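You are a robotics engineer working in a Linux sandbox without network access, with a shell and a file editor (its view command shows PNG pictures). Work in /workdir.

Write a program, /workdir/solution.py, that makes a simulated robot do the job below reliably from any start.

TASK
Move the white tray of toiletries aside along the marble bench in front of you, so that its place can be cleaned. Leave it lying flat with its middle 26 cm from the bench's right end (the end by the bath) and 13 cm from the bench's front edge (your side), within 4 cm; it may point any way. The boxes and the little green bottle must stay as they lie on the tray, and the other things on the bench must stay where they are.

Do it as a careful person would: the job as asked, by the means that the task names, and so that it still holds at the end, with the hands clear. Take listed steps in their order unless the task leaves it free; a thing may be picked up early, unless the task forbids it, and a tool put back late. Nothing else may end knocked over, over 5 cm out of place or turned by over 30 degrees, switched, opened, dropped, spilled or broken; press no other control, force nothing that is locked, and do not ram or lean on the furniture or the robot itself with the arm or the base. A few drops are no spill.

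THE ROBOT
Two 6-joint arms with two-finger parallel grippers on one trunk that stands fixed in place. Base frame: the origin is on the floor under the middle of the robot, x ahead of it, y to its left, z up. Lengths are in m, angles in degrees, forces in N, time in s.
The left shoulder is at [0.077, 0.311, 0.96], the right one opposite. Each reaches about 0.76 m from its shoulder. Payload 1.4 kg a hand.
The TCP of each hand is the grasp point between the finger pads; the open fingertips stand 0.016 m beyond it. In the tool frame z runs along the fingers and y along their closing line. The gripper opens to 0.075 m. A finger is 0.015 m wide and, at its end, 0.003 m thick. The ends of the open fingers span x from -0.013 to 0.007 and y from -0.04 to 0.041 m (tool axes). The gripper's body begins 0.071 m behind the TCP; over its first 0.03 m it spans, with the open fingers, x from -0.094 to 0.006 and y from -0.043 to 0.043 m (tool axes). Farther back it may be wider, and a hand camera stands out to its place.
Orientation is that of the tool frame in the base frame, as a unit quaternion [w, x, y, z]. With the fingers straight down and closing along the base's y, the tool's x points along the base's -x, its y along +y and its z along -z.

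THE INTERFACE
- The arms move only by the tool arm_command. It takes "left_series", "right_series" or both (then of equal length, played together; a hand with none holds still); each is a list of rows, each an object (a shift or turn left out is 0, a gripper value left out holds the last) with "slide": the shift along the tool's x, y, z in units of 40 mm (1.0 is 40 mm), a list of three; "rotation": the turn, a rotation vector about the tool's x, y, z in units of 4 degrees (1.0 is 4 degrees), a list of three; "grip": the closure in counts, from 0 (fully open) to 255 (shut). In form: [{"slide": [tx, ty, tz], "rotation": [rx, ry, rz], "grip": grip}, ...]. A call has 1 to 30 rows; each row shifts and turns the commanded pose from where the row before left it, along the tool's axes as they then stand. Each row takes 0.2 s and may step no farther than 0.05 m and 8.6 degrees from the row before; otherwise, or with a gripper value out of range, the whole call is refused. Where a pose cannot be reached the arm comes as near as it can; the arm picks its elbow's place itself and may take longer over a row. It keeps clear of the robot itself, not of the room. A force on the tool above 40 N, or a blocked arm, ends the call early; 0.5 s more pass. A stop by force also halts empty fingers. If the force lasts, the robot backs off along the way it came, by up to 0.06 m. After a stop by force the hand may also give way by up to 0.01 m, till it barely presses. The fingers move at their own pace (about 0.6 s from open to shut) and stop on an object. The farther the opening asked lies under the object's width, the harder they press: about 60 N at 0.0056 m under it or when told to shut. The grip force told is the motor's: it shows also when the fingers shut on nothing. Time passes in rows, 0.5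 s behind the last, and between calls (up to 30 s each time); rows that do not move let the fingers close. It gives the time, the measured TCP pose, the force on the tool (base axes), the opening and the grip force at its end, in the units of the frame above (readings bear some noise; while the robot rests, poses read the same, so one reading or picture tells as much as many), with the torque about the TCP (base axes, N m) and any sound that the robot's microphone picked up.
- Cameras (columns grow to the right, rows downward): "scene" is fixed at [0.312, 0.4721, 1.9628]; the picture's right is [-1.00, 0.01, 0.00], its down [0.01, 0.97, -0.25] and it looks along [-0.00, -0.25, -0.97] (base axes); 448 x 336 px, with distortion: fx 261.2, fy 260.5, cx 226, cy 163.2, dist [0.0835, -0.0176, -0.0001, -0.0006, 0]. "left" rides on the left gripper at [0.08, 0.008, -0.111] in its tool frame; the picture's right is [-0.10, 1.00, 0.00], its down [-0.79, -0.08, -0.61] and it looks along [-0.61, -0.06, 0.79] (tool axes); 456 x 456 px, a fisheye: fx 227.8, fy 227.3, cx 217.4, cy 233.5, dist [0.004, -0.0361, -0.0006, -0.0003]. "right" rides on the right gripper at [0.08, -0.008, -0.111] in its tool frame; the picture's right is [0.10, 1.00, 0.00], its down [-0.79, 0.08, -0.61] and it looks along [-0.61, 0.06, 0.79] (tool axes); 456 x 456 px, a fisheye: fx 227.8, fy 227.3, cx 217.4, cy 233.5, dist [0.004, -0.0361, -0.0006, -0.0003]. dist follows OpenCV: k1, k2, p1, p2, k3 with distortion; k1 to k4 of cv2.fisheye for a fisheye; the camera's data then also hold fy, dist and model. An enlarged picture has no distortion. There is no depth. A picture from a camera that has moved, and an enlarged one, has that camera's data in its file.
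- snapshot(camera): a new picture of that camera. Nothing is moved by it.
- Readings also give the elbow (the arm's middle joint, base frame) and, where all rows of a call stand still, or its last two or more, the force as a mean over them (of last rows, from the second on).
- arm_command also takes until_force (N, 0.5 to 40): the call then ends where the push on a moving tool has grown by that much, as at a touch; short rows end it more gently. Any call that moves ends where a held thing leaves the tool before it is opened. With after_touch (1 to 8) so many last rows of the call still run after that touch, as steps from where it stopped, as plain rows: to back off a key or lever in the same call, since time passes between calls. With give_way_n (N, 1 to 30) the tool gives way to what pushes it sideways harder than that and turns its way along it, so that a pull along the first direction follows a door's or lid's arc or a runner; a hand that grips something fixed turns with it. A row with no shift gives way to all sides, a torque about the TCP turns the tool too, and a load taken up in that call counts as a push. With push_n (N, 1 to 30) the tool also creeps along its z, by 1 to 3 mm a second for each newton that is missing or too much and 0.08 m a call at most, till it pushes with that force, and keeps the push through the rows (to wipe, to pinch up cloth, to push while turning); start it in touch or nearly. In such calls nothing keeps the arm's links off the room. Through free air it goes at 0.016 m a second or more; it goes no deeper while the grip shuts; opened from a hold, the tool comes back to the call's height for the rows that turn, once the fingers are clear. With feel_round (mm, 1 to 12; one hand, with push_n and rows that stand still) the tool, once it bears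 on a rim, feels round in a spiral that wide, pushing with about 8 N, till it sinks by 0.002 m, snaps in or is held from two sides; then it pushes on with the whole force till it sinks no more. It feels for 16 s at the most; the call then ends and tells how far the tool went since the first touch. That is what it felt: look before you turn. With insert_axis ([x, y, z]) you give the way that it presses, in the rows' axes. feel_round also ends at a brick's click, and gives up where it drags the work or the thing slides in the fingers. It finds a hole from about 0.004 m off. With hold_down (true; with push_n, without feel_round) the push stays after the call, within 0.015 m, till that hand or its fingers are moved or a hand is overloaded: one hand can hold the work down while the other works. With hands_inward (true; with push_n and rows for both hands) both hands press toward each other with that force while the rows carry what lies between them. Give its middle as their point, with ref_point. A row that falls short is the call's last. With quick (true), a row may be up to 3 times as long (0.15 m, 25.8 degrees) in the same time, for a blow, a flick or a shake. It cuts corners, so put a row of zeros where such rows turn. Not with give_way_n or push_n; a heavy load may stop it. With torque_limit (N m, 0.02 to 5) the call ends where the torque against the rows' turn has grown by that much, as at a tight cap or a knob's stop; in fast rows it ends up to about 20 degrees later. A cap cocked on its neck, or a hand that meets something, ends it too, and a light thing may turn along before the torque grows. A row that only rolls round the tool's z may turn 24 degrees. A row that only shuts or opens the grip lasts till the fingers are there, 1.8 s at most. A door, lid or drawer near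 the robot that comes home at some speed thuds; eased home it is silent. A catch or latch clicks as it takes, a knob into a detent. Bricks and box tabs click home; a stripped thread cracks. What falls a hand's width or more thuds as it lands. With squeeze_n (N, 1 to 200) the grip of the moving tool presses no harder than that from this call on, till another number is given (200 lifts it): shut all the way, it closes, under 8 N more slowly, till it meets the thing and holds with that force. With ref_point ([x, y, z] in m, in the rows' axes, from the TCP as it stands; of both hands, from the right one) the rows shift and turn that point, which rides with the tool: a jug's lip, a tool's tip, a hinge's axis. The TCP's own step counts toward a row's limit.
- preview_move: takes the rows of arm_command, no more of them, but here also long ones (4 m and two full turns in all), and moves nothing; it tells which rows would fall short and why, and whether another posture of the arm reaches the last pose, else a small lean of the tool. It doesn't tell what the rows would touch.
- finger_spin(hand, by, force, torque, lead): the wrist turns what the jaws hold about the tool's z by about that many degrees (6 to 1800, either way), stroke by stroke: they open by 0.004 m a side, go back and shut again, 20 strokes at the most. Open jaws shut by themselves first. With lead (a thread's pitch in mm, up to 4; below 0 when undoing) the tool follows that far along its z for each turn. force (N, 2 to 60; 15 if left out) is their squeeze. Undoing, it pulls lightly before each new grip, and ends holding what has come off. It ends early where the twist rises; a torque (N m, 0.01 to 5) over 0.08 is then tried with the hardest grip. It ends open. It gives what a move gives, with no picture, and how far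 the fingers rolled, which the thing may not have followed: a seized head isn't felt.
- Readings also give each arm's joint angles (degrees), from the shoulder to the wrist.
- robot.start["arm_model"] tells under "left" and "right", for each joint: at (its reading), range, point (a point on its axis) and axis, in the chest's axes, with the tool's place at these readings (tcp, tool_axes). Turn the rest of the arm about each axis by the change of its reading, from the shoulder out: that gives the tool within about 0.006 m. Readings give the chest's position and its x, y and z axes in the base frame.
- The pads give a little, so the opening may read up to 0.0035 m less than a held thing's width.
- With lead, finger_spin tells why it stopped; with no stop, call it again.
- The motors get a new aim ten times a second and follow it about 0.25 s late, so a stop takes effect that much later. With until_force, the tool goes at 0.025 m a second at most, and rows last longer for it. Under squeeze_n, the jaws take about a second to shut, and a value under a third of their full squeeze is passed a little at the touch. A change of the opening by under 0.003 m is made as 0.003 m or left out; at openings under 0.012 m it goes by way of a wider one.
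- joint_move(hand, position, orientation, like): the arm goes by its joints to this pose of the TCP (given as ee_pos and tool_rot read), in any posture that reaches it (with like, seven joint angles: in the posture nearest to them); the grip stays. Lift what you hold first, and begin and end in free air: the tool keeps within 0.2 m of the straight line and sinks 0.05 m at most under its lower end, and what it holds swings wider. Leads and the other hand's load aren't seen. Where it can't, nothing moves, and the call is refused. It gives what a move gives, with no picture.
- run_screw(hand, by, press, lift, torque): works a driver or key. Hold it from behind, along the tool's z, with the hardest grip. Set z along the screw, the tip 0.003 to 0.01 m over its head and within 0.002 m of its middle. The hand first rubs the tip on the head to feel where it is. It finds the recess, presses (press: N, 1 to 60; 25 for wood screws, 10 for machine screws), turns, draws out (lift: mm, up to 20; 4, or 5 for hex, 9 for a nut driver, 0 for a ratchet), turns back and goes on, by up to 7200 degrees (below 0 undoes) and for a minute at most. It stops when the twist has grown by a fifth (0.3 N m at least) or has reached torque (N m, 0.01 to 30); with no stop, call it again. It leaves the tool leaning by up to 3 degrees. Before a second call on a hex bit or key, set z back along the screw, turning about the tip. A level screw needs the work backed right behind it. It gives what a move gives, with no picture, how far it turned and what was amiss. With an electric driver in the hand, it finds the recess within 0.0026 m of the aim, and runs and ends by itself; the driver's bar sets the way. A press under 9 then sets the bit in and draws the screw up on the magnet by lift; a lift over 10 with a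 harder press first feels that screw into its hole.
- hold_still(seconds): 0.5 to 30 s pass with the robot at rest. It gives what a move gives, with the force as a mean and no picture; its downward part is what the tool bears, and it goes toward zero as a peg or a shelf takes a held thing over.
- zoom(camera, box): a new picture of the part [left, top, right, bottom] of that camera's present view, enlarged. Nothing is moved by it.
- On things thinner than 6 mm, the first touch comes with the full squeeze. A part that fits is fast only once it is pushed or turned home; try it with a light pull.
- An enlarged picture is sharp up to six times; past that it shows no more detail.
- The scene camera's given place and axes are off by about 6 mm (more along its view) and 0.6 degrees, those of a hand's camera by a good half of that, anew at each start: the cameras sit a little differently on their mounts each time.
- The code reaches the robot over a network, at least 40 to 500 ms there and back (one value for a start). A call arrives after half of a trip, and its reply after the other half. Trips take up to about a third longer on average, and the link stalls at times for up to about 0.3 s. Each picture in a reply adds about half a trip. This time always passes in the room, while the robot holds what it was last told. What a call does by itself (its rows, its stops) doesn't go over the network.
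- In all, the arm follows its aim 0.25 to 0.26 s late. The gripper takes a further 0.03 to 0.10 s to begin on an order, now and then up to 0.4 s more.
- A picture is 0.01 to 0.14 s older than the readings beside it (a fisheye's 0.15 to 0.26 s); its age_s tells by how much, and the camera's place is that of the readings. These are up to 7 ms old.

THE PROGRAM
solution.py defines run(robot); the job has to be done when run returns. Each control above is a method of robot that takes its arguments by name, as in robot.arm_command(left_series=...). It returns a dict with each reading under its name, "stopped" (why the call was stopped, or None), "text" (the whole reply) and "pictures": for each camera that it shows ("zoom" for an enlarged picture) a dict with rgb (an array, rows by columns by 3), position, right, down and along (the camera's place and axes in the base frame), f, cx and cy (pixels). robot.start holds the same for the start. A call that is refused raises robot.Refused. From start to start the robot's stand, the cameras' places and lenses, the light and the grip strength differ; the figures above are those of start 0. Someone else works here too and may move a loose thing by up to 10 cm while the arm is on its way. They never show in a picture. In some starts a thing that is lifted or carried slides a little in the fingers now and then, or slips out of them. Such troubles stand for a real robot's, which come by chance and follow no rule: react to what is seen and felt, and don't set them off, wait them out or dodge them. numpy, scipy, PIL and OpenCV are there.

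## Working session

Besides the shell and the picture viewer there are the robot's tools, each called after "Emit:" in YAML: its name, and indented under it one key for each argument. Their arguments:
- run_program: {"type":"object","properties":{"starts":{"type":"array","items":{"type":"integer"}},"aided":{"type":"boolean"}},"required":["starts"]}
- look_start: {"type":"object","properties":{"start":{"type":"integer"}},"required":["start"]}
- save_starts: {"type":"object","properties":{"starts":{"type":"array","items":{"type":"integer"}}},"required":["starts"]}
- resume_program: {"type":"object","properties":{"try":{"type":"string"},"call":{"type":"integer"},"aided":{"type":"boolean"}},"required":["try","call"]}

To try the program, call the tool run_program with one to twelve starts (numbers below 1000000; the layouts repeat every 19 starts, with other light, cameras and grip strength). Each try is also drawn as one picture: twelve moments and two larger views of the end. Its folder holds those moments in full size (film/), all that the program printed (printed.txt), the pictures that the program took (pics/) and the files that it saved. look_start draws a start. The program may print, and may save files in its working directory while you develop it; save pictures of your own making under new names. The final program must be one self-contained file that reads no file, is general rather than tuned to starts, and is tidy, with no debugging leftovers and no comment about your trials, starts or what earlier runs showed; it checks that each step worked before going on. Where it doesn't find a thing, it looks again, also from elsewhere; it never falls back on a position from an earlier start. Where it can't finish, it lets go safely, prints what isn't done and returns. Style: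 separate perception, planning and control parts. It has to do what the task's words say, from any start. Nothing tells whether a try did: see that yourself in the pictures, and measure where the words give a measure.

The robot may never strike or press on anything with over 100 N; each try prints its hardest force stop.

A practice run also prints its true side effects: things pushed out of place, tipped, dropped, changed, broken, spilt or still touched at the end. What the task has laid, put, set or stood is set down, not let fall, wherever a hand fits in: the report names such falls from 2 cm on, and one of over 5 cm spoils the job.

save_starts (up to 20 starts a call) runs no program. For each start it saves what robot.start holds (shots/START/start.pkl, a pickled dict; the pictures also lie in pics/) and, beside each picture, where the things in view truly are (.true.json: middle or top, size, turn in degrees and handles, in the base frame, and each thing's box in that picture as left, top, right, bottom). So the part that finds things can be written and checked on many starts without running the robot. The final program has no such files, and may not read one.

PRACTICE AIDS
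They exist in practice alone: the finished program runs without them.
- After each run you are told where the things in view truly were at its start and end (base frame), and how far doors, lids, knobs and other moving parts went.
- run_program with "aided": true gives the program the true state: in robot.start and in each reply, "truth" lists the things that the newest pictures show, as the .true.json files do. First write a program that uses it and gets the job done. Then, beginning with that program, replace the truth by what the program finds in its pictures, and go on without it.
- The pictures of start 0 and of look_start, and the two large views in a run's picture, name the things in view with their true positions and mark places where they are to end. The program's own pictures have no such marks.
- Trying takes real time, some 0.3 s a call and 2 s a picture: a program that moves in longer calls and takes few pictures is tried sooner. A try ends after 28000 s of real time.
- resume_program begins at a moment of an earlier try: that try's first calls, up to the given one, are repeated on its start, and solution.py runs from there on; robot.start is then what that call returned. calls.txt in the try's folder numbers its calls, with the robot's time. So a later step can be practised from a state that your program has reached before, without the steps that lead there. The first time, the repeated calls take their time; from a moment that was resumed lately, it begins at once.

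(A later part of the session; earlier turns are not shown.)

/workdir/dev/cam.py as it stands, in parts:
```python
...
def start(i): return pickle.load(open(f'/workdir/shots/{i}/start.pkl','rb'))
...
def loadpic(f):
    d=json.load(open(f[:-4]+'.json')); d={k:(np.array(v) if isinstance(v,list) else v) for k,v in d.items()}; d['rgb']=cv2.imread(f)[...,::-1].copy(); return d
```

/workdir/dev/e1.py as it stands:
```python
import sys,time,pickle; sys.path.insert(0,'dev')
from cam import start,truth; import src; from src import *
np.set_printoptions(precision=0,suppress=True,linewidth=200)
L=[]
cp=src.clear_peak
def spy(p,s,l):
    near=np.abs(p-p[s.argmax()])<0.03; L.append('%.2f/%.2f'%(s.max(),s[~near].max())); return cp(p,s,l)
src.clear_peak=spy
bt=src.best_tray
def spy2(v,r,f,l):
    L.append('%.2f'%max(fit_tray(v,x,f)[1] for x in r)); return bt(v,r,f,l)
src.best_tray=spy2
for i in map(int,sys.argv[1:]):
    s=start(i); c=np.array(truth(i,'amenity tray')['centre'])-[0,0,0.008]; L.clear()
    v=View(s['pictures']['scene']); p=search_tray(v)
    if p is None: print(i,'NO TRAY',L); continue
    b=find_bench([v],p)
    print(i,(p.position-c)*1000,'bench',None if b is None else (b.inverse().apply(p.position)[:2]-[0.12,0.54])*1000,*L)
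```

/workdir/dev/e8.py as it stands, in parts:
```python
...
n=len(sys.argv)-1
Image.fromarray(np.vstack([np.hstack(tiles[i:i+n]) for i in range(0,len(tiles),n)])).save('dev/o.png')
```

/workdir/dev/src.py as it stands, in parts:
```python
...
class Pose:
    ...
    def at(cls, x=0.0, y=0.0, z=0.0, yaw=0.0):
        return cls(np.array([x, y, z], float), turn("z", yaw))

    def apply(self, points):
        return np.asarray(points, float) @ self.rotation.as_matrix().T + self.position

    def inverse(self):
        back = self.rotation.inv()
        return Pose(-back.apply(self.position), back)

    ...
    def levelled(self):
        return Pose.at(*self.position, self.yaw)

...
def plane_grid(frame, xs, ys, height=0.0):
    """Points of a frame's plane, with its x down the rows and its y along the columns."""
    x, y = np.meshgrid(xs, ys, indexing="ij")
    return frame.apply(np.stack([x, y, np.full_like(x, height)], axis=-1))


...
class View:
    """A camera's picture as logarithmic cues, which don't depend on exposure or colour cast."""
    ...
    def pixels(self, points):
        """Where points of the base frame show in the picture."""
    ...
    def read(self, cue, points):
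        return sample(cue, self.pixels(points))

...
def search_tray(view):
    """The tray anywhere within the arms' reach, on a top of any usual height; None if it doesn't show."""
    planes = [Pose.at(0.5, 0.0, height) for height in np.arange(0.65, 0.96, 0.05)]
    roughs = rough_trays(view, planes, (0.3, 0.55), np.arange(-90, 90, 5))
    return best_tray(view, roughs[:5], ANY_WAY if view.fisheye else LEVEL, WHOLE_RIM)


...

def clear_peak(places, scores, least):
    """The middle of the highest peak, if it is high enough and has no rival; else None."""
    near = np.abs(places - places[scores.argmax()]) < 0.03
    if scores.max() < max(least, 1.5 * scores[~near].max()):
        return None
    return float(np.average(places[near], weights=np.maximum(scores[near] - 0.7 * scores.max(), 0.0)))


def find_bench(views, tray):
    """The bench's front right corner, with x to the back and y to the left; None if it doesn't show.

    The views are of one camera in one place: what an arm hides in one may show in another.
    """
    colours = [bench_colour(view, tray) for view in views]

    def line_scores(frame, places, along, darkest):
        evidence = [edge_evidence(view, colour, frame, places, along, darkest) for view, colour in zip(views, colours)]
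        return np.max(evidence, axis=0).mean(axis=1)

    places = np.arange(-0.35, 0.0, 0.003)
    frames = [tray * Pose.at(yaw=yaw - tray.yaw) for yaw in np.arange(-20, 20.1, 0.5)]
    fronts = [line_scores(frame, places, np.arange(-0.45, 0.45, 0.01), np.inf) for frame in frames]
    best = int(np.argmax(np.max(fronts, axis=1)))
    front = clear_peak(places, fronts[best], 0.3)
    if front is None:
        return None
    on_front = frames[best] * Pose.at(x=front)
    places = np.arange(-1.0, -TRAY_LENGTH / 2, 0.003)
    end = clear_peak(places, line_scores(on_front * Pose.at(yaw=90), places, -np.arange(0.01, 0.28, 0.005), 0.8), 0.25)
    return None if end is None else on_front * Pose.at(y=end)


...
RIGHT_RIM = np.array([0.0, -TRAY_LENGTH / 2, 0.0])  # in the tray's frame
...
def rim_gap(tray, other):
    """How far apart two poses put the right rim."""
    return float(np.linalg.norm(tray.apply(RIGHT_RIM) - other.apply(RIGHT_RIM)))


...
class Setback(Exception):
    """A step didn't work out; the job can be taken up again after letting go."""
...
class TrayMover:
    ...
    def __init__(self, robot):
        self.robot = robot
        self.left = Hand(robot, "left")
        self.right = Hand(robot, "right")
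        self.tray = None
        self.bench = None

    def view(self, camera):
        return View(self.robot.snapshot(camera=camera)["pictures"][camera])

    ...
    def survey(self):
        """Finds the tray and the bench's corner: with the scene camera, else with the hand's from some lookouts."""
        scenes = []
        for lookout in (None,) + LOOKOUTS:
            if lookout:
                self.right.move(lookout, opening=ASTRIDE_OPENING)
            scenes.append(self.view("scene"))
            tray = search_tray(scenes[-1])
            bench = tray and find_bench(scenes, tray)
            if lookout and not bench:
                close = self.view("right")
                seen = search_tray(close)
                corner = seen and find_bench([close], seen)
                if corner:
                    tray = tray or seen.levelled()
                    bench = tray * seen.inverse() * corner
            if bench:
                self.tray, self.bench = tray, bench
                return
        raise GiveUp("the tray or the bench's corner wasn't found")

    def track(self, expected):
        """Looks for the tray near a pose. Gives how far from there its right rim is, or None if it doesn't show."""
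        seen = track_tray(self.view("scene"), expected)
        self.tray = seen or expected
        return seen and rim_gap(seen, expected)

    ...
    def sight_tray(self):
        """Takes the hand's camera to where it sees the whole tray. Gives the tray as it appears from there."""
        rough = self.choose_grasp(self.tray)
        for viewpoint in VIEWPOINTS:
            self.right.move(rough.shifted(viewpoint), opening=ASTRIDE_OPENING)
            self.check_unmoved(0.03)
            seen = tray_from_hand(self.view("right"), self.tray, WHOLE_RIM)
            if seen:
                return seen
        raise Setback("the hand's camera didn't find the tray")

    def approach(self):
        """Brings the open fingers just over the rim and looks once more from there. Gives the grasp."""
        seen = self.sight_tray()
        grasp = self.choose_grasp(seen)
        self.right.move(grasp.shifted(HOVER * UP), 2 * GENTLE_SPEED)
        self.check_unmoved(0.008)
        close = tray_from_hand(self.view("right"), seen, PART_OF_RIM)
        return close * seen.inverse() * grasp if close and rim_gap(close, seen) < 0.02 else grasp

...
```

```bash
cd /workdir && nproc && seq 300 379 | OMP_NUM_THREADS=1 xargs -n 10 -P 4 python3 dev/e1.py | sort -n > dev/e1.out; cat dev/e1.out | tr -s ' '
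```

```text
2
300 [14. -8. 20.] bench [-3. -1.] 0.95 0.88/0.04 0.65/0.19
301 [ 4. -2. -5.] bench [0. 3.] 1.00 0.60/0.15 0.78/0.07
302 [ 6. 12. -8.] bench [-1. 6.] 0.99 0.65/0.12 0.61/0.06
303 [-14. -0. -1.] bench [-3. 5.] 0.99 0.82/0.06 0.74/0.30
304 [-3. 3. 9.] bench [-1. -2.] 0.94 0.74/0.09 0.54/0.19
305 [12. -1. 9.] bench [-2. 0.] 0.98 0.58/0.15 0.56/0.22
306 [ 7. -1. -10.] bench [-1. 5.] 1.00 0.77/0.16 0.48/0.09
307 [16. 8. 5.] bench [1. 3.] 0.99 0.56/0.12 0.45/0.09
308 [-2. 17. 9.] bench [-3. -6.] 0.96 0.62/0.14 0.42/0.23
309 [ 2. -7. -9.] bench [-1. 1.] 0.96 0.57/0.08 0.36/0.07
310 [ 7. 12. -7.] bench [-2. 3.] 0.95 0.84/0.02 0.85/0.10
311 [-7. -1. -5.] bench [-1. 3.] 0.98 0.63/0.11 0.31/0.14
312 [ 8. -6. 1.] bench [-1. 6.] 0.98 0.66/0.13 0.49/0.06
313 [ 1. 10. 9.] bench [-1. 0.] 1.00 0.56/0.16 0.46/0.18
314 [ 4. -5. -5.] bench [-2. 3.] 0.98 0.78/0.04 0.58/0.39
315 [-4. 4. -5.] bench None 0.98 0.62/0.10 0.09/0.09
316 [ 2. -4. -5.] bench [2. 6.] 0.98 0.62/0.10 0.31/0.06
317 [ 9. 0. -14.] bench [-3. 4.] 0.98 0.90/0.05 0.73/0.23
318 [ -5. -12. -9.] bench [-3. 7.] 0.98 0.86/0.01 0.79/0.07
319 [ 3. -7. 8.] bench [-3. 1.] 0.99 0.85/0.01 0.75/0.08
320 [ -2. -2. -16.] bench [-1. 3.] 0.98 0.66/0.17 0.48/0.07
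321 [ -3. -13. 7.] bench [-4. 3.] 0.99 0.84/0.03 0.73/0.19
322 [-7. -7. 10.] bench [-4. -1.] 0.99 0.86/0.02 0.67/0.36
323 [ 5. 11. -17.] bench None 1.00 0.60/0.05 0.18/0.07
324 [-11. 9. 1.] bench [-1. 3.] 0.98 0.74/0.15 0.66/0.08
325 [16. 9. -7.] bench [-2. -0.] 0.99 0.86/0.10 0.45/0.25
326 [-1. -1. 11.] bench [-4. -6.] 0.99 0.66/0.09 0.34/0.09
327 [ 0. -6. 19.] bench None 0.99 0.72/0.08 0.21/0.18
328 [ -4. 4. -14.] bench [2. 5.] 1.00 0.60/0.09 0.27/0.06
329 [12. 10. 13.] bench [-1. -1.] 0.98 0.56/0.08 0.44/0.10
330 [ 3. 1. -5.] bench [-2. 2.] 1.00 0.63/0.12 0.75/0.07
331 [12. -3. -3.] bench [-1. 3.] 0.98 0.67/0.15 0.72/0.07
332 [ 7. -7. -11.] bench [-0. 6.] 0.99 0.73/0.17 0.62/0.07
333 [-13. -3. -6.] bench [-1. 5.] 1.00 0.88/0.03 0.72/0.07
334 [-1. 1. 7.] bench None 1.00 0.62/0.08 0.22/0.08
335 [ 1. 6. -1.] bench [-1. 1.] 1.00 0.70/0.15 0.75/0.08
336 [-1. 9. -8.] bench [-3. -2.] 1.00 0.83/0.06 0.72/0.29
337 [ 1. -0. -7.] bench [-1. 5.] 0.98 0.90/0.05 0.79/0.07
338 [ -9. -5. -20.] bench [-1. 10.] 1.00 0.56/0.11 0.75/0.06
339 [17. -7. 7.] bench [-4. -1.] 0.98 0.89/0.02 0.80/0.11
340 [-19. 8. -11.] bench [-1. 10.] 1.00 0.71/0.18 0.30/0.07
341 [12. -1. 14.] bench [-1. 4.] 1.00 0.67/0.11 0.54/0.06
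342 [ 2. -0. 14.] bench [-3. 2.] 1.00 0.85/0.06 0.70/0.28
343 [ 1. 14. 15.] bench [-0. -0.] 1.00 0.51/0.18 0.45/0.17
344 [-7. -7. -4.] bench [-3. -6.] 0.98 0.85/0.03 0.69/0.09
345 [12. -8. 14.] bench [-4. 3.] 1.00 0.75/0.06 0.66/0.29
346 [ 10. -18. -5.] bench [-3. 3.] 0.99 0.70/0.11 0.65/0.07
347 [ 1. -12. 4.] bench [-2. 3.] 0.97 0.81/0.06 0.55/0.18
348 [-4. 0. -2.] bench [-0. 6.] 1.00 0.53/0.15 0.34/0.07
349 [ -8. 9. -13.] bench [-2. 4.] 0.99 0.80/0.05 0.66/0.19
350 [15. -4. 21.] bench [-3. 2.] 0.94 0.84/0.05 0.65/0.27
351 [18. 4. -9.] bench [1. 5.] 0.98 0.64/0.10 0.56/0.07
352 [ 0. -4. -9.] bench [1. 6.] 0.98 0.58/0.11 0.38/0.09
353 [-4. 12. 46.] bench [ -5. -13.] 1.00 0.58/0.12 0.47/0.22
354 [-13. -20. 12.] bench [-3. -5.] 0.96 0.89/0.04 0.54/0.10
355 [ 0. -8. -13.] bench [-0. 7.] 1.00 0.64/0.12 0.56/0.08
356 [ 7. -3. 7.] bench [-2. 3.] 1.00 0.73/0.12 0.76/0.18
357 [ 24. 8. -13.] bench [-1. 11.] 0.98 0.77/0.11 0.66/0.07
358 [ -2. -7. -10.] bench [-3. 2.] 0.99 0.88/0.03 0.89/0.08
359 [-10. -4. 0.] bench None 0.98 0.89/0.04 0.22/0.09
360 [ 0. -8. 20.] bench [-2. -4.] 0.94 0.56/0.11 0.64/0.08
361 [ 1. 18. -5.] bench [-1. -8.] 0.96 0.63/0.09 0.26/0.08
362 [-8. 0. 10.] bench [-2. 2.] 1.00 0.76/0.07 0.51/0.33
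363 [ 2. -8. 8.] bench [1. 6.] 0.98 0.53/0.11 0.54/0.08
364 [1. 3. 8.] bench [ 0. -1.] 1.00 0.58/0.13 0.54/0.07
365 [-8. -9. -1.] bench [-1. 1.] 1.00 0.72/0.11 0.61/0.28
366 [3. 9. 0.] bench [-3. -3.] 0.94 0.85/0.01 0.80/0.09
367 [-7. 2. -4.] bench [-3. 3.] 0.98 0.81/0.05 0.74/0.15
368 [3. 3. 8.] bench [-4. -3.] 0.99 0.66/0.13 0.43/0.28
369 [-7. -3. -4.] bench [-1. 2.] 1.00 0.87/0.02 0.90/0.10
370 [-5. -3. 8.] bench None 0.96 0.53/0.11 0.24/0.09
371 [ 8. 0. -9.] bench [-3. 4.] 0.97 0.85/0.01 0.53/0.08
372 [8. 2. 7.] bench [-2. -2.] 0.99 0.57/0.14 0.51/0.23
373 [ 8. -0. -16.] bench [-2. 6.] 1.00 0.79/0.12 0.89/0.09
374 [ 4. -1. 2.] bench [1. 4.] 0.94 0.69/0.09 0.57/0.06
375 [ 10. 0. -21.] bench None 0.95 0.60/0.02 0.23/0.07
376 [15. 4. 16.] bench [-3. -1.] 0.97 0.84/0.02 0.65/0.27
377 [-5. 3. 9.] bench [-3. -1.] 1.00 0.83/0.04 0.71/0.20
378 [ -9. -13. -6.] bench [1. 6.] 0.94 0.59/0.12 0.34/0.07
379 [-10. 5. 9.] bench [-4. -6.] 1.00 0.76/0.07 0.58/0.15
```

```bash
cd /workdir && cat > dev/e9.py <<'EOF'
import sys; sys.path.insert(0,'dev')
import cam, src; from src import *
from PIL import Image
S=[]; cp=src.clear_peak
def spy(p,s,l): S.append((p,s)); return cp(p,s,l)
src.clear_peak=spy
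T=[]
for i in map(int,sys.argv[1:]):
    pic=cam.start(i)['pictures']['scene']; v=View(pic); t=search_tray(v); b=find_bench([v],t); p,s=S[-1]
    xs=np.arange(0.3,-0.25,-0.002); ys=np.arange(0.1,-1.0,-0.002)
    uv=v.pixels(plane_grid(t.levelled(),xs,ys)).astype(np.float32)
    im=cv2.remap(pic['rgb'],uv,None,cv2.INTER_CUBIC)
    cv2.polylines(im,[np.column_stack([(0.1-p)/0.002,270-s*100]).astype(np.int32)],False,(255,0,0),1); cv2.putText(im,str(i),(3,14),0,0.5,(255,255,0),1)
    T.append(im)
Image.fromarray(np.vstack([np.hstack(T[i:i+3]) for i in range(0,len(T),3)])).save('dev/o.png')
EOF
python3 dev/e9.py 314 322 362 368 327 315 325 308 353 361 370 375
```

```text
(no output)
```

View /workdir/dev/o.png

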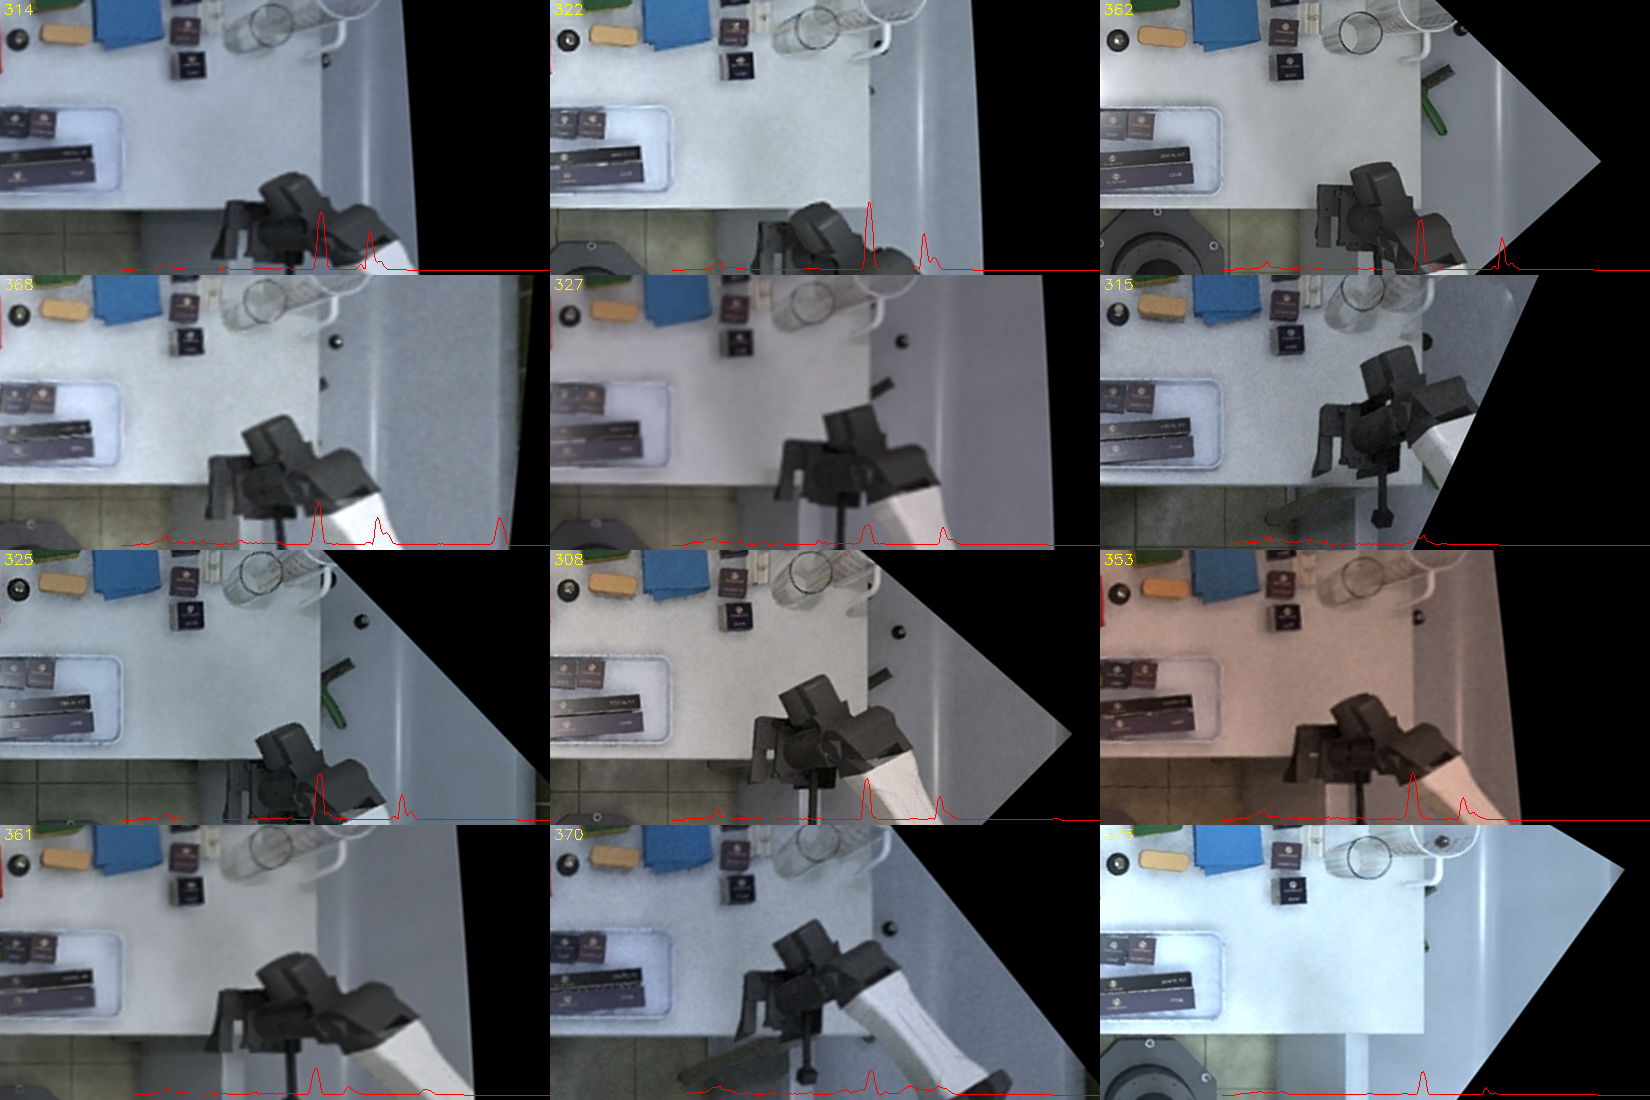

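```bash
cd /workdir && python3 - <<'EOF'
s=open('dev/src.py').read()
old=s[s.index('def clear_peak('):s.index('def find_bench(')]
new='''def first_edge(places, scores, least):
    """The first clear edge on the way out from the tray; None if there is none, or a faint one comes before it."""
    clear = places[scores >= least]
    if not len(clear):
        return None
    near, before = np.abs(places - clear.max()) < 0.03, places >= clear.max() + 0.03
    top = scores[near].max()
    if np.any(scores[before] > top / 2):
        return None
    return float(np.average(places[near], weights=np.maximum(scores[near] - 0.7 * top, 0.0)))


'''
s=s.replace(old,new)
s=s.replace("front = clear_peak(places, fronts[best], 0.3)","front = first_edge(places, fronts[best], 0.35)")
s=s.replace("end = clear_peak(places, line_scores(on_front * Pose.at(yaw=90), places, -np.arange(0.01, 0.28, 0.005), 0.8), 0.25)",
"ends = line_scores(on_front * Pose.at(yaw=90), places, -np.arange(0.01, 0.28, 0.005), 0.8)\n    end = first_edge(places, ends, 0.25)")
s=s.replace('''        self.tray = None
        self.bench = None
''','''        self.tray = None
        self.bench = None
        self.scenes = []
''')
s=s.replace('''        scenes = []
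        for lookout in''','''        self.scenes = []
        for lookout in''')
s=s.replace('''            scenes.append(self.view("scene"))
            tray = search_tray(scenes[-1])
            bench = tray and find_bench(scenes, tray)
''','''            self.scenes.append(self.view("scene"))
            tray = search_tray(self.scenes[-1])
            bench = tray and find_bench(self.scenes, tray)
''')
s=s.replace('''    def track(self, expected):''','''    def confirm_bench(self):
        """Looks at the bench's corner again, now that the arm hides another part of it."""
        self.bench = find_bench(self.scenes + [self.view("scene")], self.tray) or self.bench

    def track(self, expected):''')
s=s.replace('''        seen = self.sight_tray()
''','''        seen = self.sight_tray()
        self.confirm_bench()
''')
open('dev/src.py','w').write(s)
e=open('dev/e1.py').read()
e=e.replace('clear_peak','first_edge').replace("near=np.abs(p-p[s.argmax()])<0.03; L.append('%.2f/%.2f'%(s.max(),s[~near].max()))","L.append('%.2f/%.2f'%(s.max(),s[p>p[s.argmax()]+0.036].max(initial=0)))")
open('dev/e1.py','w').write(e)
EOF
(seq 0 18; seq 100 119; seq 300 379) | OMP_NUM_THREADS=1 xargs -n 30 -P 2 python3 dev/e1.py | sort -n > dev/e1.out
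python3 - <<'EOF'
import re,numpy as np
E=[];N=[];R=[]
for l in open('/workdir/dev/e1.out'):
    r=[float(x) for x in re.findall(r'/(\d\.\d+)',l)]; R.append(r+[0]*(2-len(r)))
    if 'None' in l or 'NO' in l: N.append(' '.join(l.split()[:1]+l.split()[-2:]))
    else: E.append([float(x) for x in re.findall(r'-?\d+\.',l.split('bench')[1].split(']')[0])])
print(len(E),np.abs(E).max(0),np.std(E,0),np.max(R,0),N)
EOF
cat > dev/e10.py <<'EOF'
import sys,glob,re; sys.path.insert(0,'dev')
import cam,src; from src import *
L=[]; cp=src.first_edge
def spy(p,s,l): L.append('%.2f/%.2f'%(s.max(),s[p>p[s.argmax()]+0.036].max(initial=0))); return cp(p,s,l)
src.first_edge=spy
for run in sys.argv[1:]:
    fs=sorted(glob.glob(run+'/pics/*_scene.png')); h=sorted(glob.glob(run+'/pics/*_right.png'))[-1]
    k=max(i for i,f in enumerate(fs) if f<h)
    V=[View(cam.loadpic(f)) for f in fs[1:k+1]]; t=search_tray(V[0]); L.clear()
    b=find_bench(V,t); print(run[9:],len(V),b and np.round((b.inverse().apply(t.position)[:2]-[0.12,0.54])*1000),*L,end=' | ')
EOF
python3 dev/e10.py runs/010_* runs/011_* runs/012_start{7,8,12,13,14,15,16,17,18,211,212}
```

```text
108 [ 5. 13.] [1.45588419 3.95195772] [0.18 0.13] ['1 0.60/0.05 0.19/0.06', '2 0.68/0.11 0.18/0.07', '9 0.70/0.05 0.10/0.09', '108 0.62/0.08 0.21/0.06', '315 0.62/0.10 0.09/0.09', '323 0.60/0.05 0.18/0.07', '327 0.72/0.08 0.21/0.07', '334 0.62/0.03 0.22/0.08', '359 0.89/0.04 0.22/0.09', '370 0.53/0.04 0.24/0.09', '375 0.60/0.02 0.23/0.04']
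start11 2 [-2. -0.] 0.59/0.14 0.60/0.09 | start2 3 [-2. -0.] 0.79/0.15 0.46/0.13 | start200 2 [-2.  3.] 0.86/0.03 0.66/0.11 | start201 2 [ -3. -11.] 0.84/0.14 0.48/0.15 | start202 2 [-3.  5.] 0.88/0.10 0.90/0.11 | start203 2 [-2.  6.] 0.75/0.15 0.74/0.12 | start204 2 [-3. -5.] 0.84/0.12 0.68/0.11 | start205 2 [-3. -2.] 0.84/0.10 0.77/0.09 | start206 2 [-3. -9.] 0.84/0.07 0.69/0.10 | start207 2 [-3. -4.] 0.88/0.08 0.89/0.11 | start208 3 [-2.  4.] 0.90/0.15 0.27/0.10 | start209 2 [-0. -1.] 0.65/0.11 0.55/0.08 | start7 2 [-2.  3.] 0.84/0.07 0.76/0.09 | start8 2 [-1. -1.] 0.87/0.13 0.70/0.12 | start12 2 [-2.  3.] 0.94/0.15 0.70/0.08 | start13 2 [-2.  1.] 0.68/0.13 0.52/0.11 | start14 2 [-3.  3.] 0.88/0.11 0.91/0.10 | start15 2 [-1.  1.] 0.73/0.13 0.63/0.10 | start16 2 [-1.  3.] 0.67/0.14 0.50/0.15 | start17 2 [-1.  6.] 0.70/0.18 0.76/0.13 | start18 2 [-3.  6.] 0.83/0.10 0.69/0.10 | start211 2 [-1.  1.] 0.81/0.12 0.67/0.13 | start212 2 [-2.  2.] 0.90/0.12 0.74/0.09 | 
```

```bash
cd /workdir && python3 - <<'EOF'
s=open('dev/src.py').read()
s=s.replace('''            if seen:
                return seen
''','''            if seen and rim_gap(seen, self.tray) < 0.06:
                return seen
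''')
s=s.replace('''    """How far apart two poses put the right rim."""
    return float(np.linalg.norm(tray.apply(RIGHT_RIM) - other.apply(RIGHT_RIM)))''','''    """How far apart on the bench two poses put the right rim."""
    return float(np.linalg.norm((tray.apply(RIGHT_RIM) - other.apply(RIGHT_RIM))[:2]))''')
s=s.replace('''raise Setback("the hand's camera didn't find the tray")''','''raise Setback("the hand's camera didn't find the tray where it was")''')
open('dev/src.py','w').write(s)
EOF
cat dev/src.py dev/tail.py > solution.py && python3 -c "import solution"
cat > dev/brief.py <<'EOF'
import sys,re
for run in sys.argv[1:]:
    out=[]
    for l in open(run+'/dev.txt'):
        n=re.findall(r'-?\d+\.?\d*',l)
        if 'see' in l: out.append(('h' if 'hand' in l else 's')+n[-1])
        elif 'bench' in l: out.append('B-' if 'None' in l else 'B(%s,%s)'%(n[0],n[1]))
    print(run[9:],' '.join(out))
EOF
```

```text
(no output)
```

Emit:
run_program:
  starts: [315,359,375,327,353,210]
  aided: true

```text
start 315: the program ran to its end; ended at 47 s after 31 calls; force stops 0; side effects: none; picture: runs/019_start315/film.png
truly, at the start (base frame, m): amenity tray middle [0.47, 0.1, 0.808], turned -90.0 degrees; front strip top [0.478, 0.122, 0.8], turned -90.0 degrees; comb box flap middle [0.412, 0.21, 0.806], turned to 62.0 degrees (shut 0.0, open 88.0); dental kit box flap middle [0.45, 0.214, 0.813], turned to 0.0 degrees (shut 0.0, open 88.0); empty soap box middle [0.637, -0.175, 0.808], turned -87.0 degrees; empty soap box flap middle [0.635, -0.142, 0.804], turned to 62.0 degrees (shut 0.0, open 88.0); comb box middle [0.42, 0.111, 0.808], turned -86.0 degrees; shampoo miniature middle [0.515, 0.217, 0.813], turned -90.0 degrees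; dental kit box middle [0.458, 0.119, 0.813], turned -86.0 degrees; lid middle [0.537, 0.216, 0.813], turned -90.0 degrees; tumbler middle [0.695, -0.28, 0.846], turned -90.0 degrees; shower cap box middle [0.521, 0.12, 0.811], turned -95.0 degrees; soap box middle [0.52, 0.176, 0.811], turned -95.0 degrees; shower cap box middle [0.705, -0.165, 0.808], turned -94.0 degrees; shower cap box flap middle [0.707, -0.138, 0.808], turned to 0.0 degrees (shut 0.0, open 88.0); toilet roll on the holder middle [0.473, -0.32, 0.604], turned -90.0 degrees
truly, at the end (base frame, m): amenity tray middle [0.479, -0.191, 0.808], turned -89.0 degrees; front strip top [0.478, 0.122, 0.8], turned -90.0 degrees; comb box middle [0.429, -0.18, 0.808], turned -85.0 degrees; dental kit box middle [0.467, -0.171, 0.813], turned -85.0 degrees; shower cap box middle [0.53, -0.169, 0.811], turned -94.0 degrees; soap box middle [0.528, -0.113, 0.811], turned -94.0 degrees; comb box flap middle [0.42, -0.08, 0.806], turned to 62.0 degrees (shut 0.0, open 88.0); dental kit box flap middle [0.458, -0.075, 0.813], turned to 0.0 degrees (shut 0.0, open 88.0); tumbler middle [0.695, -0.28, 0.846], turned -90.0 degrees; empty soap box middle [0.637, -0.175, 0.808], turned -87.0 degrees; soap box flap middle [0.53, -0.086, 0.811], turned to 0.0 degrees (shut 0.0, open 88.0); shampoo miniature middle [0.523, -0.073, 0.814], turned -92.0 degrees; toilet roll on the holder middle [0.473, -0.32, 0.604], turned -90.0 degrees; lid middle [0.545, -0.074, 0.813], turned -92.0 degrees; empty soap box flap middle [0.635, -0.142, 0.804], turned to 62.0 degrees (shut 0.0, open 88.0); measuring jug middle [0.726, -0.38, 0.873], turned 180.0 degrees
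truly, parts that move: comb box flap turns from 0 (shut) to 88 (open) degrees: 62 at the start, 62 to 62 on the way, 62 at the end; dental kit box flap turns from 0 (shut) to 88 (open) degrees: 0 at the start, 0 to 0 on the way, 0 at the end; empty soap box flap turns from 0 (shut) to 88 (open) degrees: 62 at the start, 62 to 62 on the way, 62 at the end; shower cap box flap turns from 0 (shut) to 88 (open) degrees: 0 at the start, 0 to 0 on the way, 0 at the end; shower cap box flap turns from 0 (shut) to 88 (open) degrees: 0 at the start, 0 to 0 on the way, 0 at the end; shower cap box flap turns from 0 (shut) to 88 (open) degrees: 0 at the start, 0 to 0 on the way, 0 at the end; soap box flap turns from 0 (shut) to 88 (open) degrees: 0 at the start, 0 to 0 on the way, 0 at the end
Done: the tray's middle lies 0.7 cm from its place.

start 359: the program ran to its end; ended at 56 s after 33 calls; force stops 0; side effects: none; picture: runs/019_start359/film.png
truly, at the start (base frame, m): amenity tray middle [0.52, 0.15, 0.808], turned -90.0 degrees; front strip top [0.528, 0.172, 0.8], turned -90.0 degrees; comb box middle [0.47, 0.161, 0.808], turned -86.0 degrees; comb box flap middle [0.462, 0.26, 0.806], turned to 62.0 degrees (shut 0.0, open 88.0); dental kit box middle [0.508, 0.169, 0.813], turned -86.0 degrees; shower cap box middle [0.571, 0.17, 0.811], turned -95.0 degrees; soap box middle [0.57, 0.226, 0.811], turned -95.0 degrees; shampoo miniature middle [0.565, 0.266, 0.813], turned -90.0 degrees; lid middle [0.587, 0.266, 0.813], turned -90.0 degrees
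truly, at the end (base frame, m): amenity tray middle [0.532, -0.133, 0.808], turned -89.0 degrees; front strip top [0.528, 0.172, 0.8], turned -90.0 degrees; comb box middle [0.482, -0.123, 0.808], turned -85.0 degrees; dental kit box middle [0.52, -0.114, 0.813], turned -85.0 degrees; shower cap box middle [0.583, -0.112, 0.811], turned -94.0 degrees; soap box middle [0.581, -0.056, 0.811], turned -94.0 degrees; comb box flap middle [0.473, -0.024, 0.806], turned to 62.0 degrees (shut 0.0, open 88.0); tumbler middle [0.745, -0.23, 0.846], turned -90.0 degrees; empty soap box middle [0.687, -0.125, 0.808], turned -87.0 degrees; shampoo miniature middle [0.575, -0.016, 0.814], turned -91.0 degrees; toilet roll on the holder middle [0.523, -0.27, 0.604], turned -90.0 degrees; empty soap box flap middle [0.685, -0.092, 0.804], turned to 62.0 degrees (shut 0.0, open 88.0); measuring jug middle [0.776, -0.33, 0.873], turned 180.0 degrees; lid middle [0.598, -0.016, 0.813], turned -91.0 degrees; shower cap box middle [0.755, -0.115, 0.808], turned -94.0 degrees; soap wrapper middle [0.784, -0.169, 0.807], its own corners [[0.755, -0.145, 0.8], [0.754, -0.193, 0.8], [0.814, -0.194, 0.8], [0.815, -0.146, 0.8]], 70% lying open
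truly, parts that move: comb box flap turns from 0 (shut) to 88 (open) degrees: 62 at the start, 62 to 62 on the way, 62 at the end; empty soap box flap turns from 0 (shut) to 88 (open) degrees: 62 at the start, 62 to 62 on the way, 62 at the end
Done: the tray's middle lies 0.7 cm from its place.

start 375: the program ran to its end; ended at 47 s after 31 calls; force stops 0; side effects: none; picture: runs/019_start375/film.png
truly, at the start (base frame, m): amenity tray middle [0.52, 0.15, 0.808], turned -90.0 degrees; front strip top [0.528, 0.172, 0.8], turned -90.0 degrees; comb box flap middle [0.462, 0.26, 0.806], turned to 62.0 degrees (shut 0.0, open 88.0); comb box middle [0.47, 0.161, 0.808], turned -86.0 degrees; shampoo miniature middle [0.565, 0.266, 0.813], turned -90.0 degrees; dental kit box middle [0.508, 0.169, 0.813], turned -86.0 degrees; lid middle [0.587, 0.266, 0.813], turned -90.0 degrees; soap box middle [0.57, 0.226, 0.811], turned -95.0 degrees
truly, at the end (base frame, m): amenity tray middle [0.53, -0.133, 0.808], turned -91.0 degrees; front strip top [0.528, 0.172, 0.8], turned -90.0 degrees; comb box middle [0.479, -0.121, 0.808], turned -87.0 degrees; dental kit box middle [0.517, -0.114, 0.813], turned -87.0 degrees; shower cap box middle [0.58, -0.113, 0.811], turned -96.0 degrees; soap box middle [0.58, -0.058, 0.811], turned -96.0 degrees; comb box flap middle [0.474, -0.021, 0.806], turned to 62.0 degrees (shut 0.0, open 88.0); empty soap box middle [0.687, -0.125, 0.808], turned -87.0 degrees; tumbler middle [0.745, -0.23, 0.846], turned -90.0 degrees; soap box flap middle [0.583, -0.031, 0.811], turned to 0.0 degrees (shut 0.0, open 88.0); shampoo miniature middle [0.576, -0.015, 0.814], turned -93.0 degrees; toilet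 roll on the holder middle [0.523, -0.27, 0.604], turned -90.0 degrees; empty soap box flap middle [0.685, -0.092, 0.804], turned to 62.0 degrees (shut 0.0, open 88.0); lid middle [0.598, -0.016, 0.813], turned -93.0 degrees; measuring jug middle [0.776, -0.33, 0.873], turned 180.0 degrees; shower cap box middle [0.755, -0.115, 0.808], turned -94.0 degrees
truly, parts that move: comb box flap turns from 0 (shut) to 88 (open) degrees: 62 at the start, 62 to 62 on the way, 62 at the end; empty soap box flap turns from 0 (shut) to 88 (open) degrees: 62 at the start, 62 to 62 on the way, 62 at the end; shower cap box flap turns from 0 (shut) to 88 (open) degrees: 0 at the start, 0 to 0 on the way, 0 at the end; soap box flap turns from 0 (shut) to 88 (open) degrees: 0 at the start, 0 to 0 on the way, 0 at the end
Done: the tray's middle lies 0.5 cm from its place.

start 327: the program ran to its end; ended at 46 s after 30 calls; force stops 0; side effects: none; picture: runs/019_start327/film.png
truly, at the start (base frame, m): amenity tray middle [0.47, 0.1, 0.808], turned -90.0 degrees; front strip top [0.478, 0.122, 0.8], turned -90.0 degrees; comb box flap middle [0.412, 0.21, 0.806], turned to 62.0 degrees (shut 0.0, open 88.0); dental kit box flap middle [0.45, 0.214, 0.813], turned to 0.0 degrees (shut 0.0, open 88.0); empty soap box middle [0.637, -0.175, 0.808], turned -87.0 degrees; empty soap box flap middle [0.635, -0.142, 0.804], turned to 62.0 degrees (shut 0.0, open 88.0); shampoo miniature middle [0.515, 0.217, 0.813], turned -90.0 degrees; comb box middle [0.42, 0.111, 0.808], turned -86.0 degrees; lid middle [0.537, 0.216, 0.813], turned -90.0 degrees; dental kit box middle [0.458, 0.119, 0.813], turned -86.0 degrees; tumbler middle [0.695, -0.28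, 0.846], turned -90.0 degrees; soap box middle [0.52, 0.176, 0.811], turned -95.0 degrees; toilet roll on the holder middle [0.473, -0.32, 0.604], turned -90.0 degrees; shower cap box middle [0.705, -0.165, 0.808], turned -94.0 degrees; shower cap box middle [0.521, 0.12, 0.811], turned -95.0 degrees; shower cap box flap middle [0.707, -0.138, 0.808], turned to 0.0 degrees (shut 0.0, open 88.0)
truly, at the end (base frame, m): amenity tray middle [0.475, -0.18, 0.808], turned -92.0 degrees; front strip top [0.478, 0.122, 0.8], turned -90.0 degrees; comb box middle [0.425, -0.166, 0.808], turned -88.0 degrees; dental kit box middle [0.463, -0.16, 0.813], turned -88.0 degrees; shower cap box middle [0.526, -0.161, 0.811], turned -97.0 degrees; soap box middle [0.527, -0.105, 0.811], turned -97.0 degrees; comb box flap middle [0.421, -0.067, 0.806], turned to 62.0 degrees (shut 0.0, open 88.0); dental kit box flap middle [0.459, -0.064, 0.813], turned to 0.0 degrees (shut 0.0, open 88.0); empty soap box middle [0.637, -0.175, 0.808], turned -87.0 degrees; tumbler middle [0.695, -0.28, 0.846], turned -90.0 degrees; shampoo miniature middle [0.523, -0.063, 0.814], turned -94.0 degrees; toilet roll on the holder middle [0.473, -0.32, 0.604], turned -90.0 degrees; empty soap box flap middle [0.635, -0.142, 0.804], turned to 62.0 degrees (shut 0.0, open 88.0); lid middle [0.546, -0.065, 0.813], turned -94.0 degrees; measuring jug middle [0.726, -0.38, 0.873], turned 180.0 degrees; shower cap box middle [0.705, -0.165, 0.808], turned -94.0 degrees
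truly, parts that move: comb box flap turns from 0 (shut) to 88 (open) degrees: 62 at the start, 62 to 62 on the way, 62 at the end; dental kit box flap turns from 0 (shut) to 88 (open) degrees: 0 at the start, 0 to 0 on the way, 0 at the end; empty soap box flap turns from 0 (shut) to 88 (open) degrees: 62 at the start, 62 to 62 on the way, 62 at the end; shower cap box flap turns from 0 (shut) to 88 (open) degrees: 0 at the start, 0 to 0 on the way, 0 at the end
Done: the tray's middle lies 0.6 cm from its place.

start 353: the program ran to its end; ended at 44 s after 28 calls; force stops 0; side effects: none; picture: runs/019_start353/film.png
truly, at the start (base frame, m): amenity tray middle [0.47, 0.1, 0.808], turned -90.0 degrees; front strip top [0.478, 0.122, 0.8], turned -90.0 degrees; comb box middle [0.42, 0.111, 0.808], turned -86.0 degrees; comb box flap middle [0.412, 0.21, 0.806], turned to 62.0 degrees (shut 0.0, open 88.0); dental kit box middle [0.458, 0.119, 0.813], turned -86.0 degrees; dental kit box flap middle [0.45, 0.214, 0.813], turned to 0.0 degrees (shut 0.0, open 88.0); shower cap box middle [0.521, 0.12, 0.811], turned -95.0 degrees; shampoo miniature middle [0.515, 0.217, 0.813], turned -90.0 degrees; empty soap box flap middle [0.635, -0.142, 0.804], turned to 62.0 degrees (shut 0.0, open 88.0); empty soap box middle [0.637, -0.175, 0.808], turned -87.0 degrees; lid middle [0.537, 0.216, 0.813], turned -90.0 degrees; soap box middle [0.52, 0.176, 0.811], turned -95.0 degrees; shower cap box flap middle [0.707, -0.138, 0.808], turned to 0.0 degrees (shut 0.0, open 88.0); shower cap box middle [0.705, -0.165, 0.808], turned -94.0 degrees; tumbler middle [0.695, -0.28, 0.846], turned -90.0 degrees
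truly, at the end (base frame, m): amenity tray middle [0.485, -0.175, 0.808], turned -91.0 degrees; front strip top [0.478, 0.122, 0.8], turned -90.0 degrees; comb box middle [0.435, -0.163, 0.808], turned -87.0 degrees; dental kit box middle [0.473, -0.156, 0.813], turned -87.0 degrees; shower cap box middle [0.536, -0.155, 0.811], turned -96.0 degrees; soap box middle [0.537, -0.099, 0.811], turned -96.0 degrees; comb box flap middle [0.43, -0.063, 0.806], turned to 62.0 degrees (shut 0.0, open 88.0); dental kit box flap middle [0.468, -0.06, 0.813], turned to 0.0 degrees (shut 0.0, open 88.0); empty soap box middle [0.637, -0.175, 0.808], turned -87.0 degrees; tumbler middle [0.695, -0.28, 0.846], turned -90.0 degrees; shampoo miniature middle [0.533, -0.059, 0.814], turned -93.0 degrees; empty soap box flap middle [0.635, -0.142, 0.804], turned to 62.0 degrees (shut 0.0, open 88.0); lid middle [0.555, -0.061, 0.813], turned -93.0 degrees; toilet roll on the holder middle [0.473, -0.32, 0.604], turned -90.0 degrees; measuring jug middle [0.726, -0.38, 0.873], turned 180.0 degrees; shower cap box middle [0.705, -0.165, 0.808], turned -94.0 degrees
truly, parts that move: comb box flap turns from 0 (shut) to 88 (open) degrees: 62 at the start, 62 to 62 on the way, 62 at the end; dental kit box flap turns from 0 (shut) to 88 (open) degrees: 0 at the start, 0 to 0 on the way, 0 at the end; empty soap box flap turns from 0 (shut) to 88 (open) degrees: 62 at the start, 62 to 62 on the way, 62 at the end; shower cap box flap turns from 0 (shut) to 88 (open) degrees: 0 at the start, 0 to 0 on the way, 0 at the end
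Done: the tray's middle lies 0.3 cm from its place.

start 210: the program ran to its end; ended at 43 s after 29 calls; force stops 0; side effects: none; picture: runs/019_start210/film.png
truly, at the start (base frame, m): amenity tray middle [0.47, 0.1, 0.808], turned -90.0 degrees; front strip top [0.478, 0.122, 0.8], turned -90.0 degrees; comb box flap middle [0.412, 0.21, 0.806], turned to 62.0 degrees (shut 0.0, open 88.0); dental kit box flap middle [0.45, 0.214, 0.813], turned to 0.0 degrees (shut 0.0, open 88.0); comb box middle [0.42, 0.111, 0.808], turned -86.0 degrees; dental kit box middle [0.458, 0.119, 0.813], turned -86.0 degrees; shampoo miniature middle [0.515, 0.217, 0.813], turned -90.0 degrees; empty soap box flap middle [0.635, -0.142, 0.804], turned to 62.0 degrees (shut 0.0, open 88.0); empty soap box middle [0.637, -0.175, 0.808], turned -87.0 degrees; lid middle [0.537, 0.216, 0.813], turned -90.0 degrees; shower cap box middle [0.521, 0.12, 0.811], turned -95.0 degrees; soap box middle [0.52, 0.176, 0.811], turned -95.0 degrees; shower cap box middle [0.705, -0.165, 0.808], turned -94.0 degrees; tumbler middle [0.695, -0.28, 0.846], turned -90.0 degrees; shower cap box flap middle [0.707, -0.138, 0.808], turned to 0.0 degrees (shut 0.0, open 88.0); toilet roll on the holder middle [0.473, -0.32, 0.604], turned -90.0 degrees
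truly, at the end (base frame, m): amenity tray middle [0.472, -0.178, 0.808], turned -90.0 degrees; front strip top [0.478, 0.122, 0.8], turned -90.0 degrees; comb box middle [0.422, -0.167, 0.808], turned -86.0 degrees; dental kit box middle [0.46, -0.159, 0.813], turned -85.0 degrees; shower cap box middle [0.523, -0.157, 0.811], turned -95.0 degrees; soap box middle [0.522, -0.101, 0.811], turned -95.0 degrees; comb box flap middle [0.415, -0.068, 0.806], turned to 62.0 degrees (shut 0.0, open 88.0); tumbler middle [0.695, -0.28, 0.846], turned -90.0 degrees; dental kit box flap middle [0.452, -0.063, 0.813], turned to 0.0 degrees (shut 0.0, open 88.0); empty soap box middle [0.637, -0.175, 0.808], turned -87.0 degrees; shampoo miniature middle [0.517, -0.061, 0.814], turned -92.0 degrees; toilet roll on the holder middle [0.473, -0.32, 0.604], turned -90.0 degrees; empty soap box flap middle [0.635, -0.142, 0.804], turned to 62.0 degrees (shut 0.0, open 88.0); measuring jug middle [0.726, -0.38, 0.873], turned 180.0 degrees; lid middle [0.539, -0.062, 0.813], turned -92.0 degrees; shower cap box middle [0.705, -0.165, 0.808], turned -94.0 degrees
truly, parts that move: comb box flap turns from 0 (shut) to 88 (open) degrees: 62 at the start, 62 to 62 on the way, 62 at the end; dental kit box flap turns from 0 (shut) to 88 (open) degrees: 0 at the start, 0 to 0 on the way, 0 at the end; empty soap box flap turns from 0 (shut) to 88 (open) degrees: 62 at the start, 62 to 62 on the way, 62 at the end; shower cap box flap turns from 0 (shut) to 88 (open) degrees: 0 at the start, 0 to 0 on the way, 0 at the end
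Done: the tray's middle lies 0.6 cm from its place.
```

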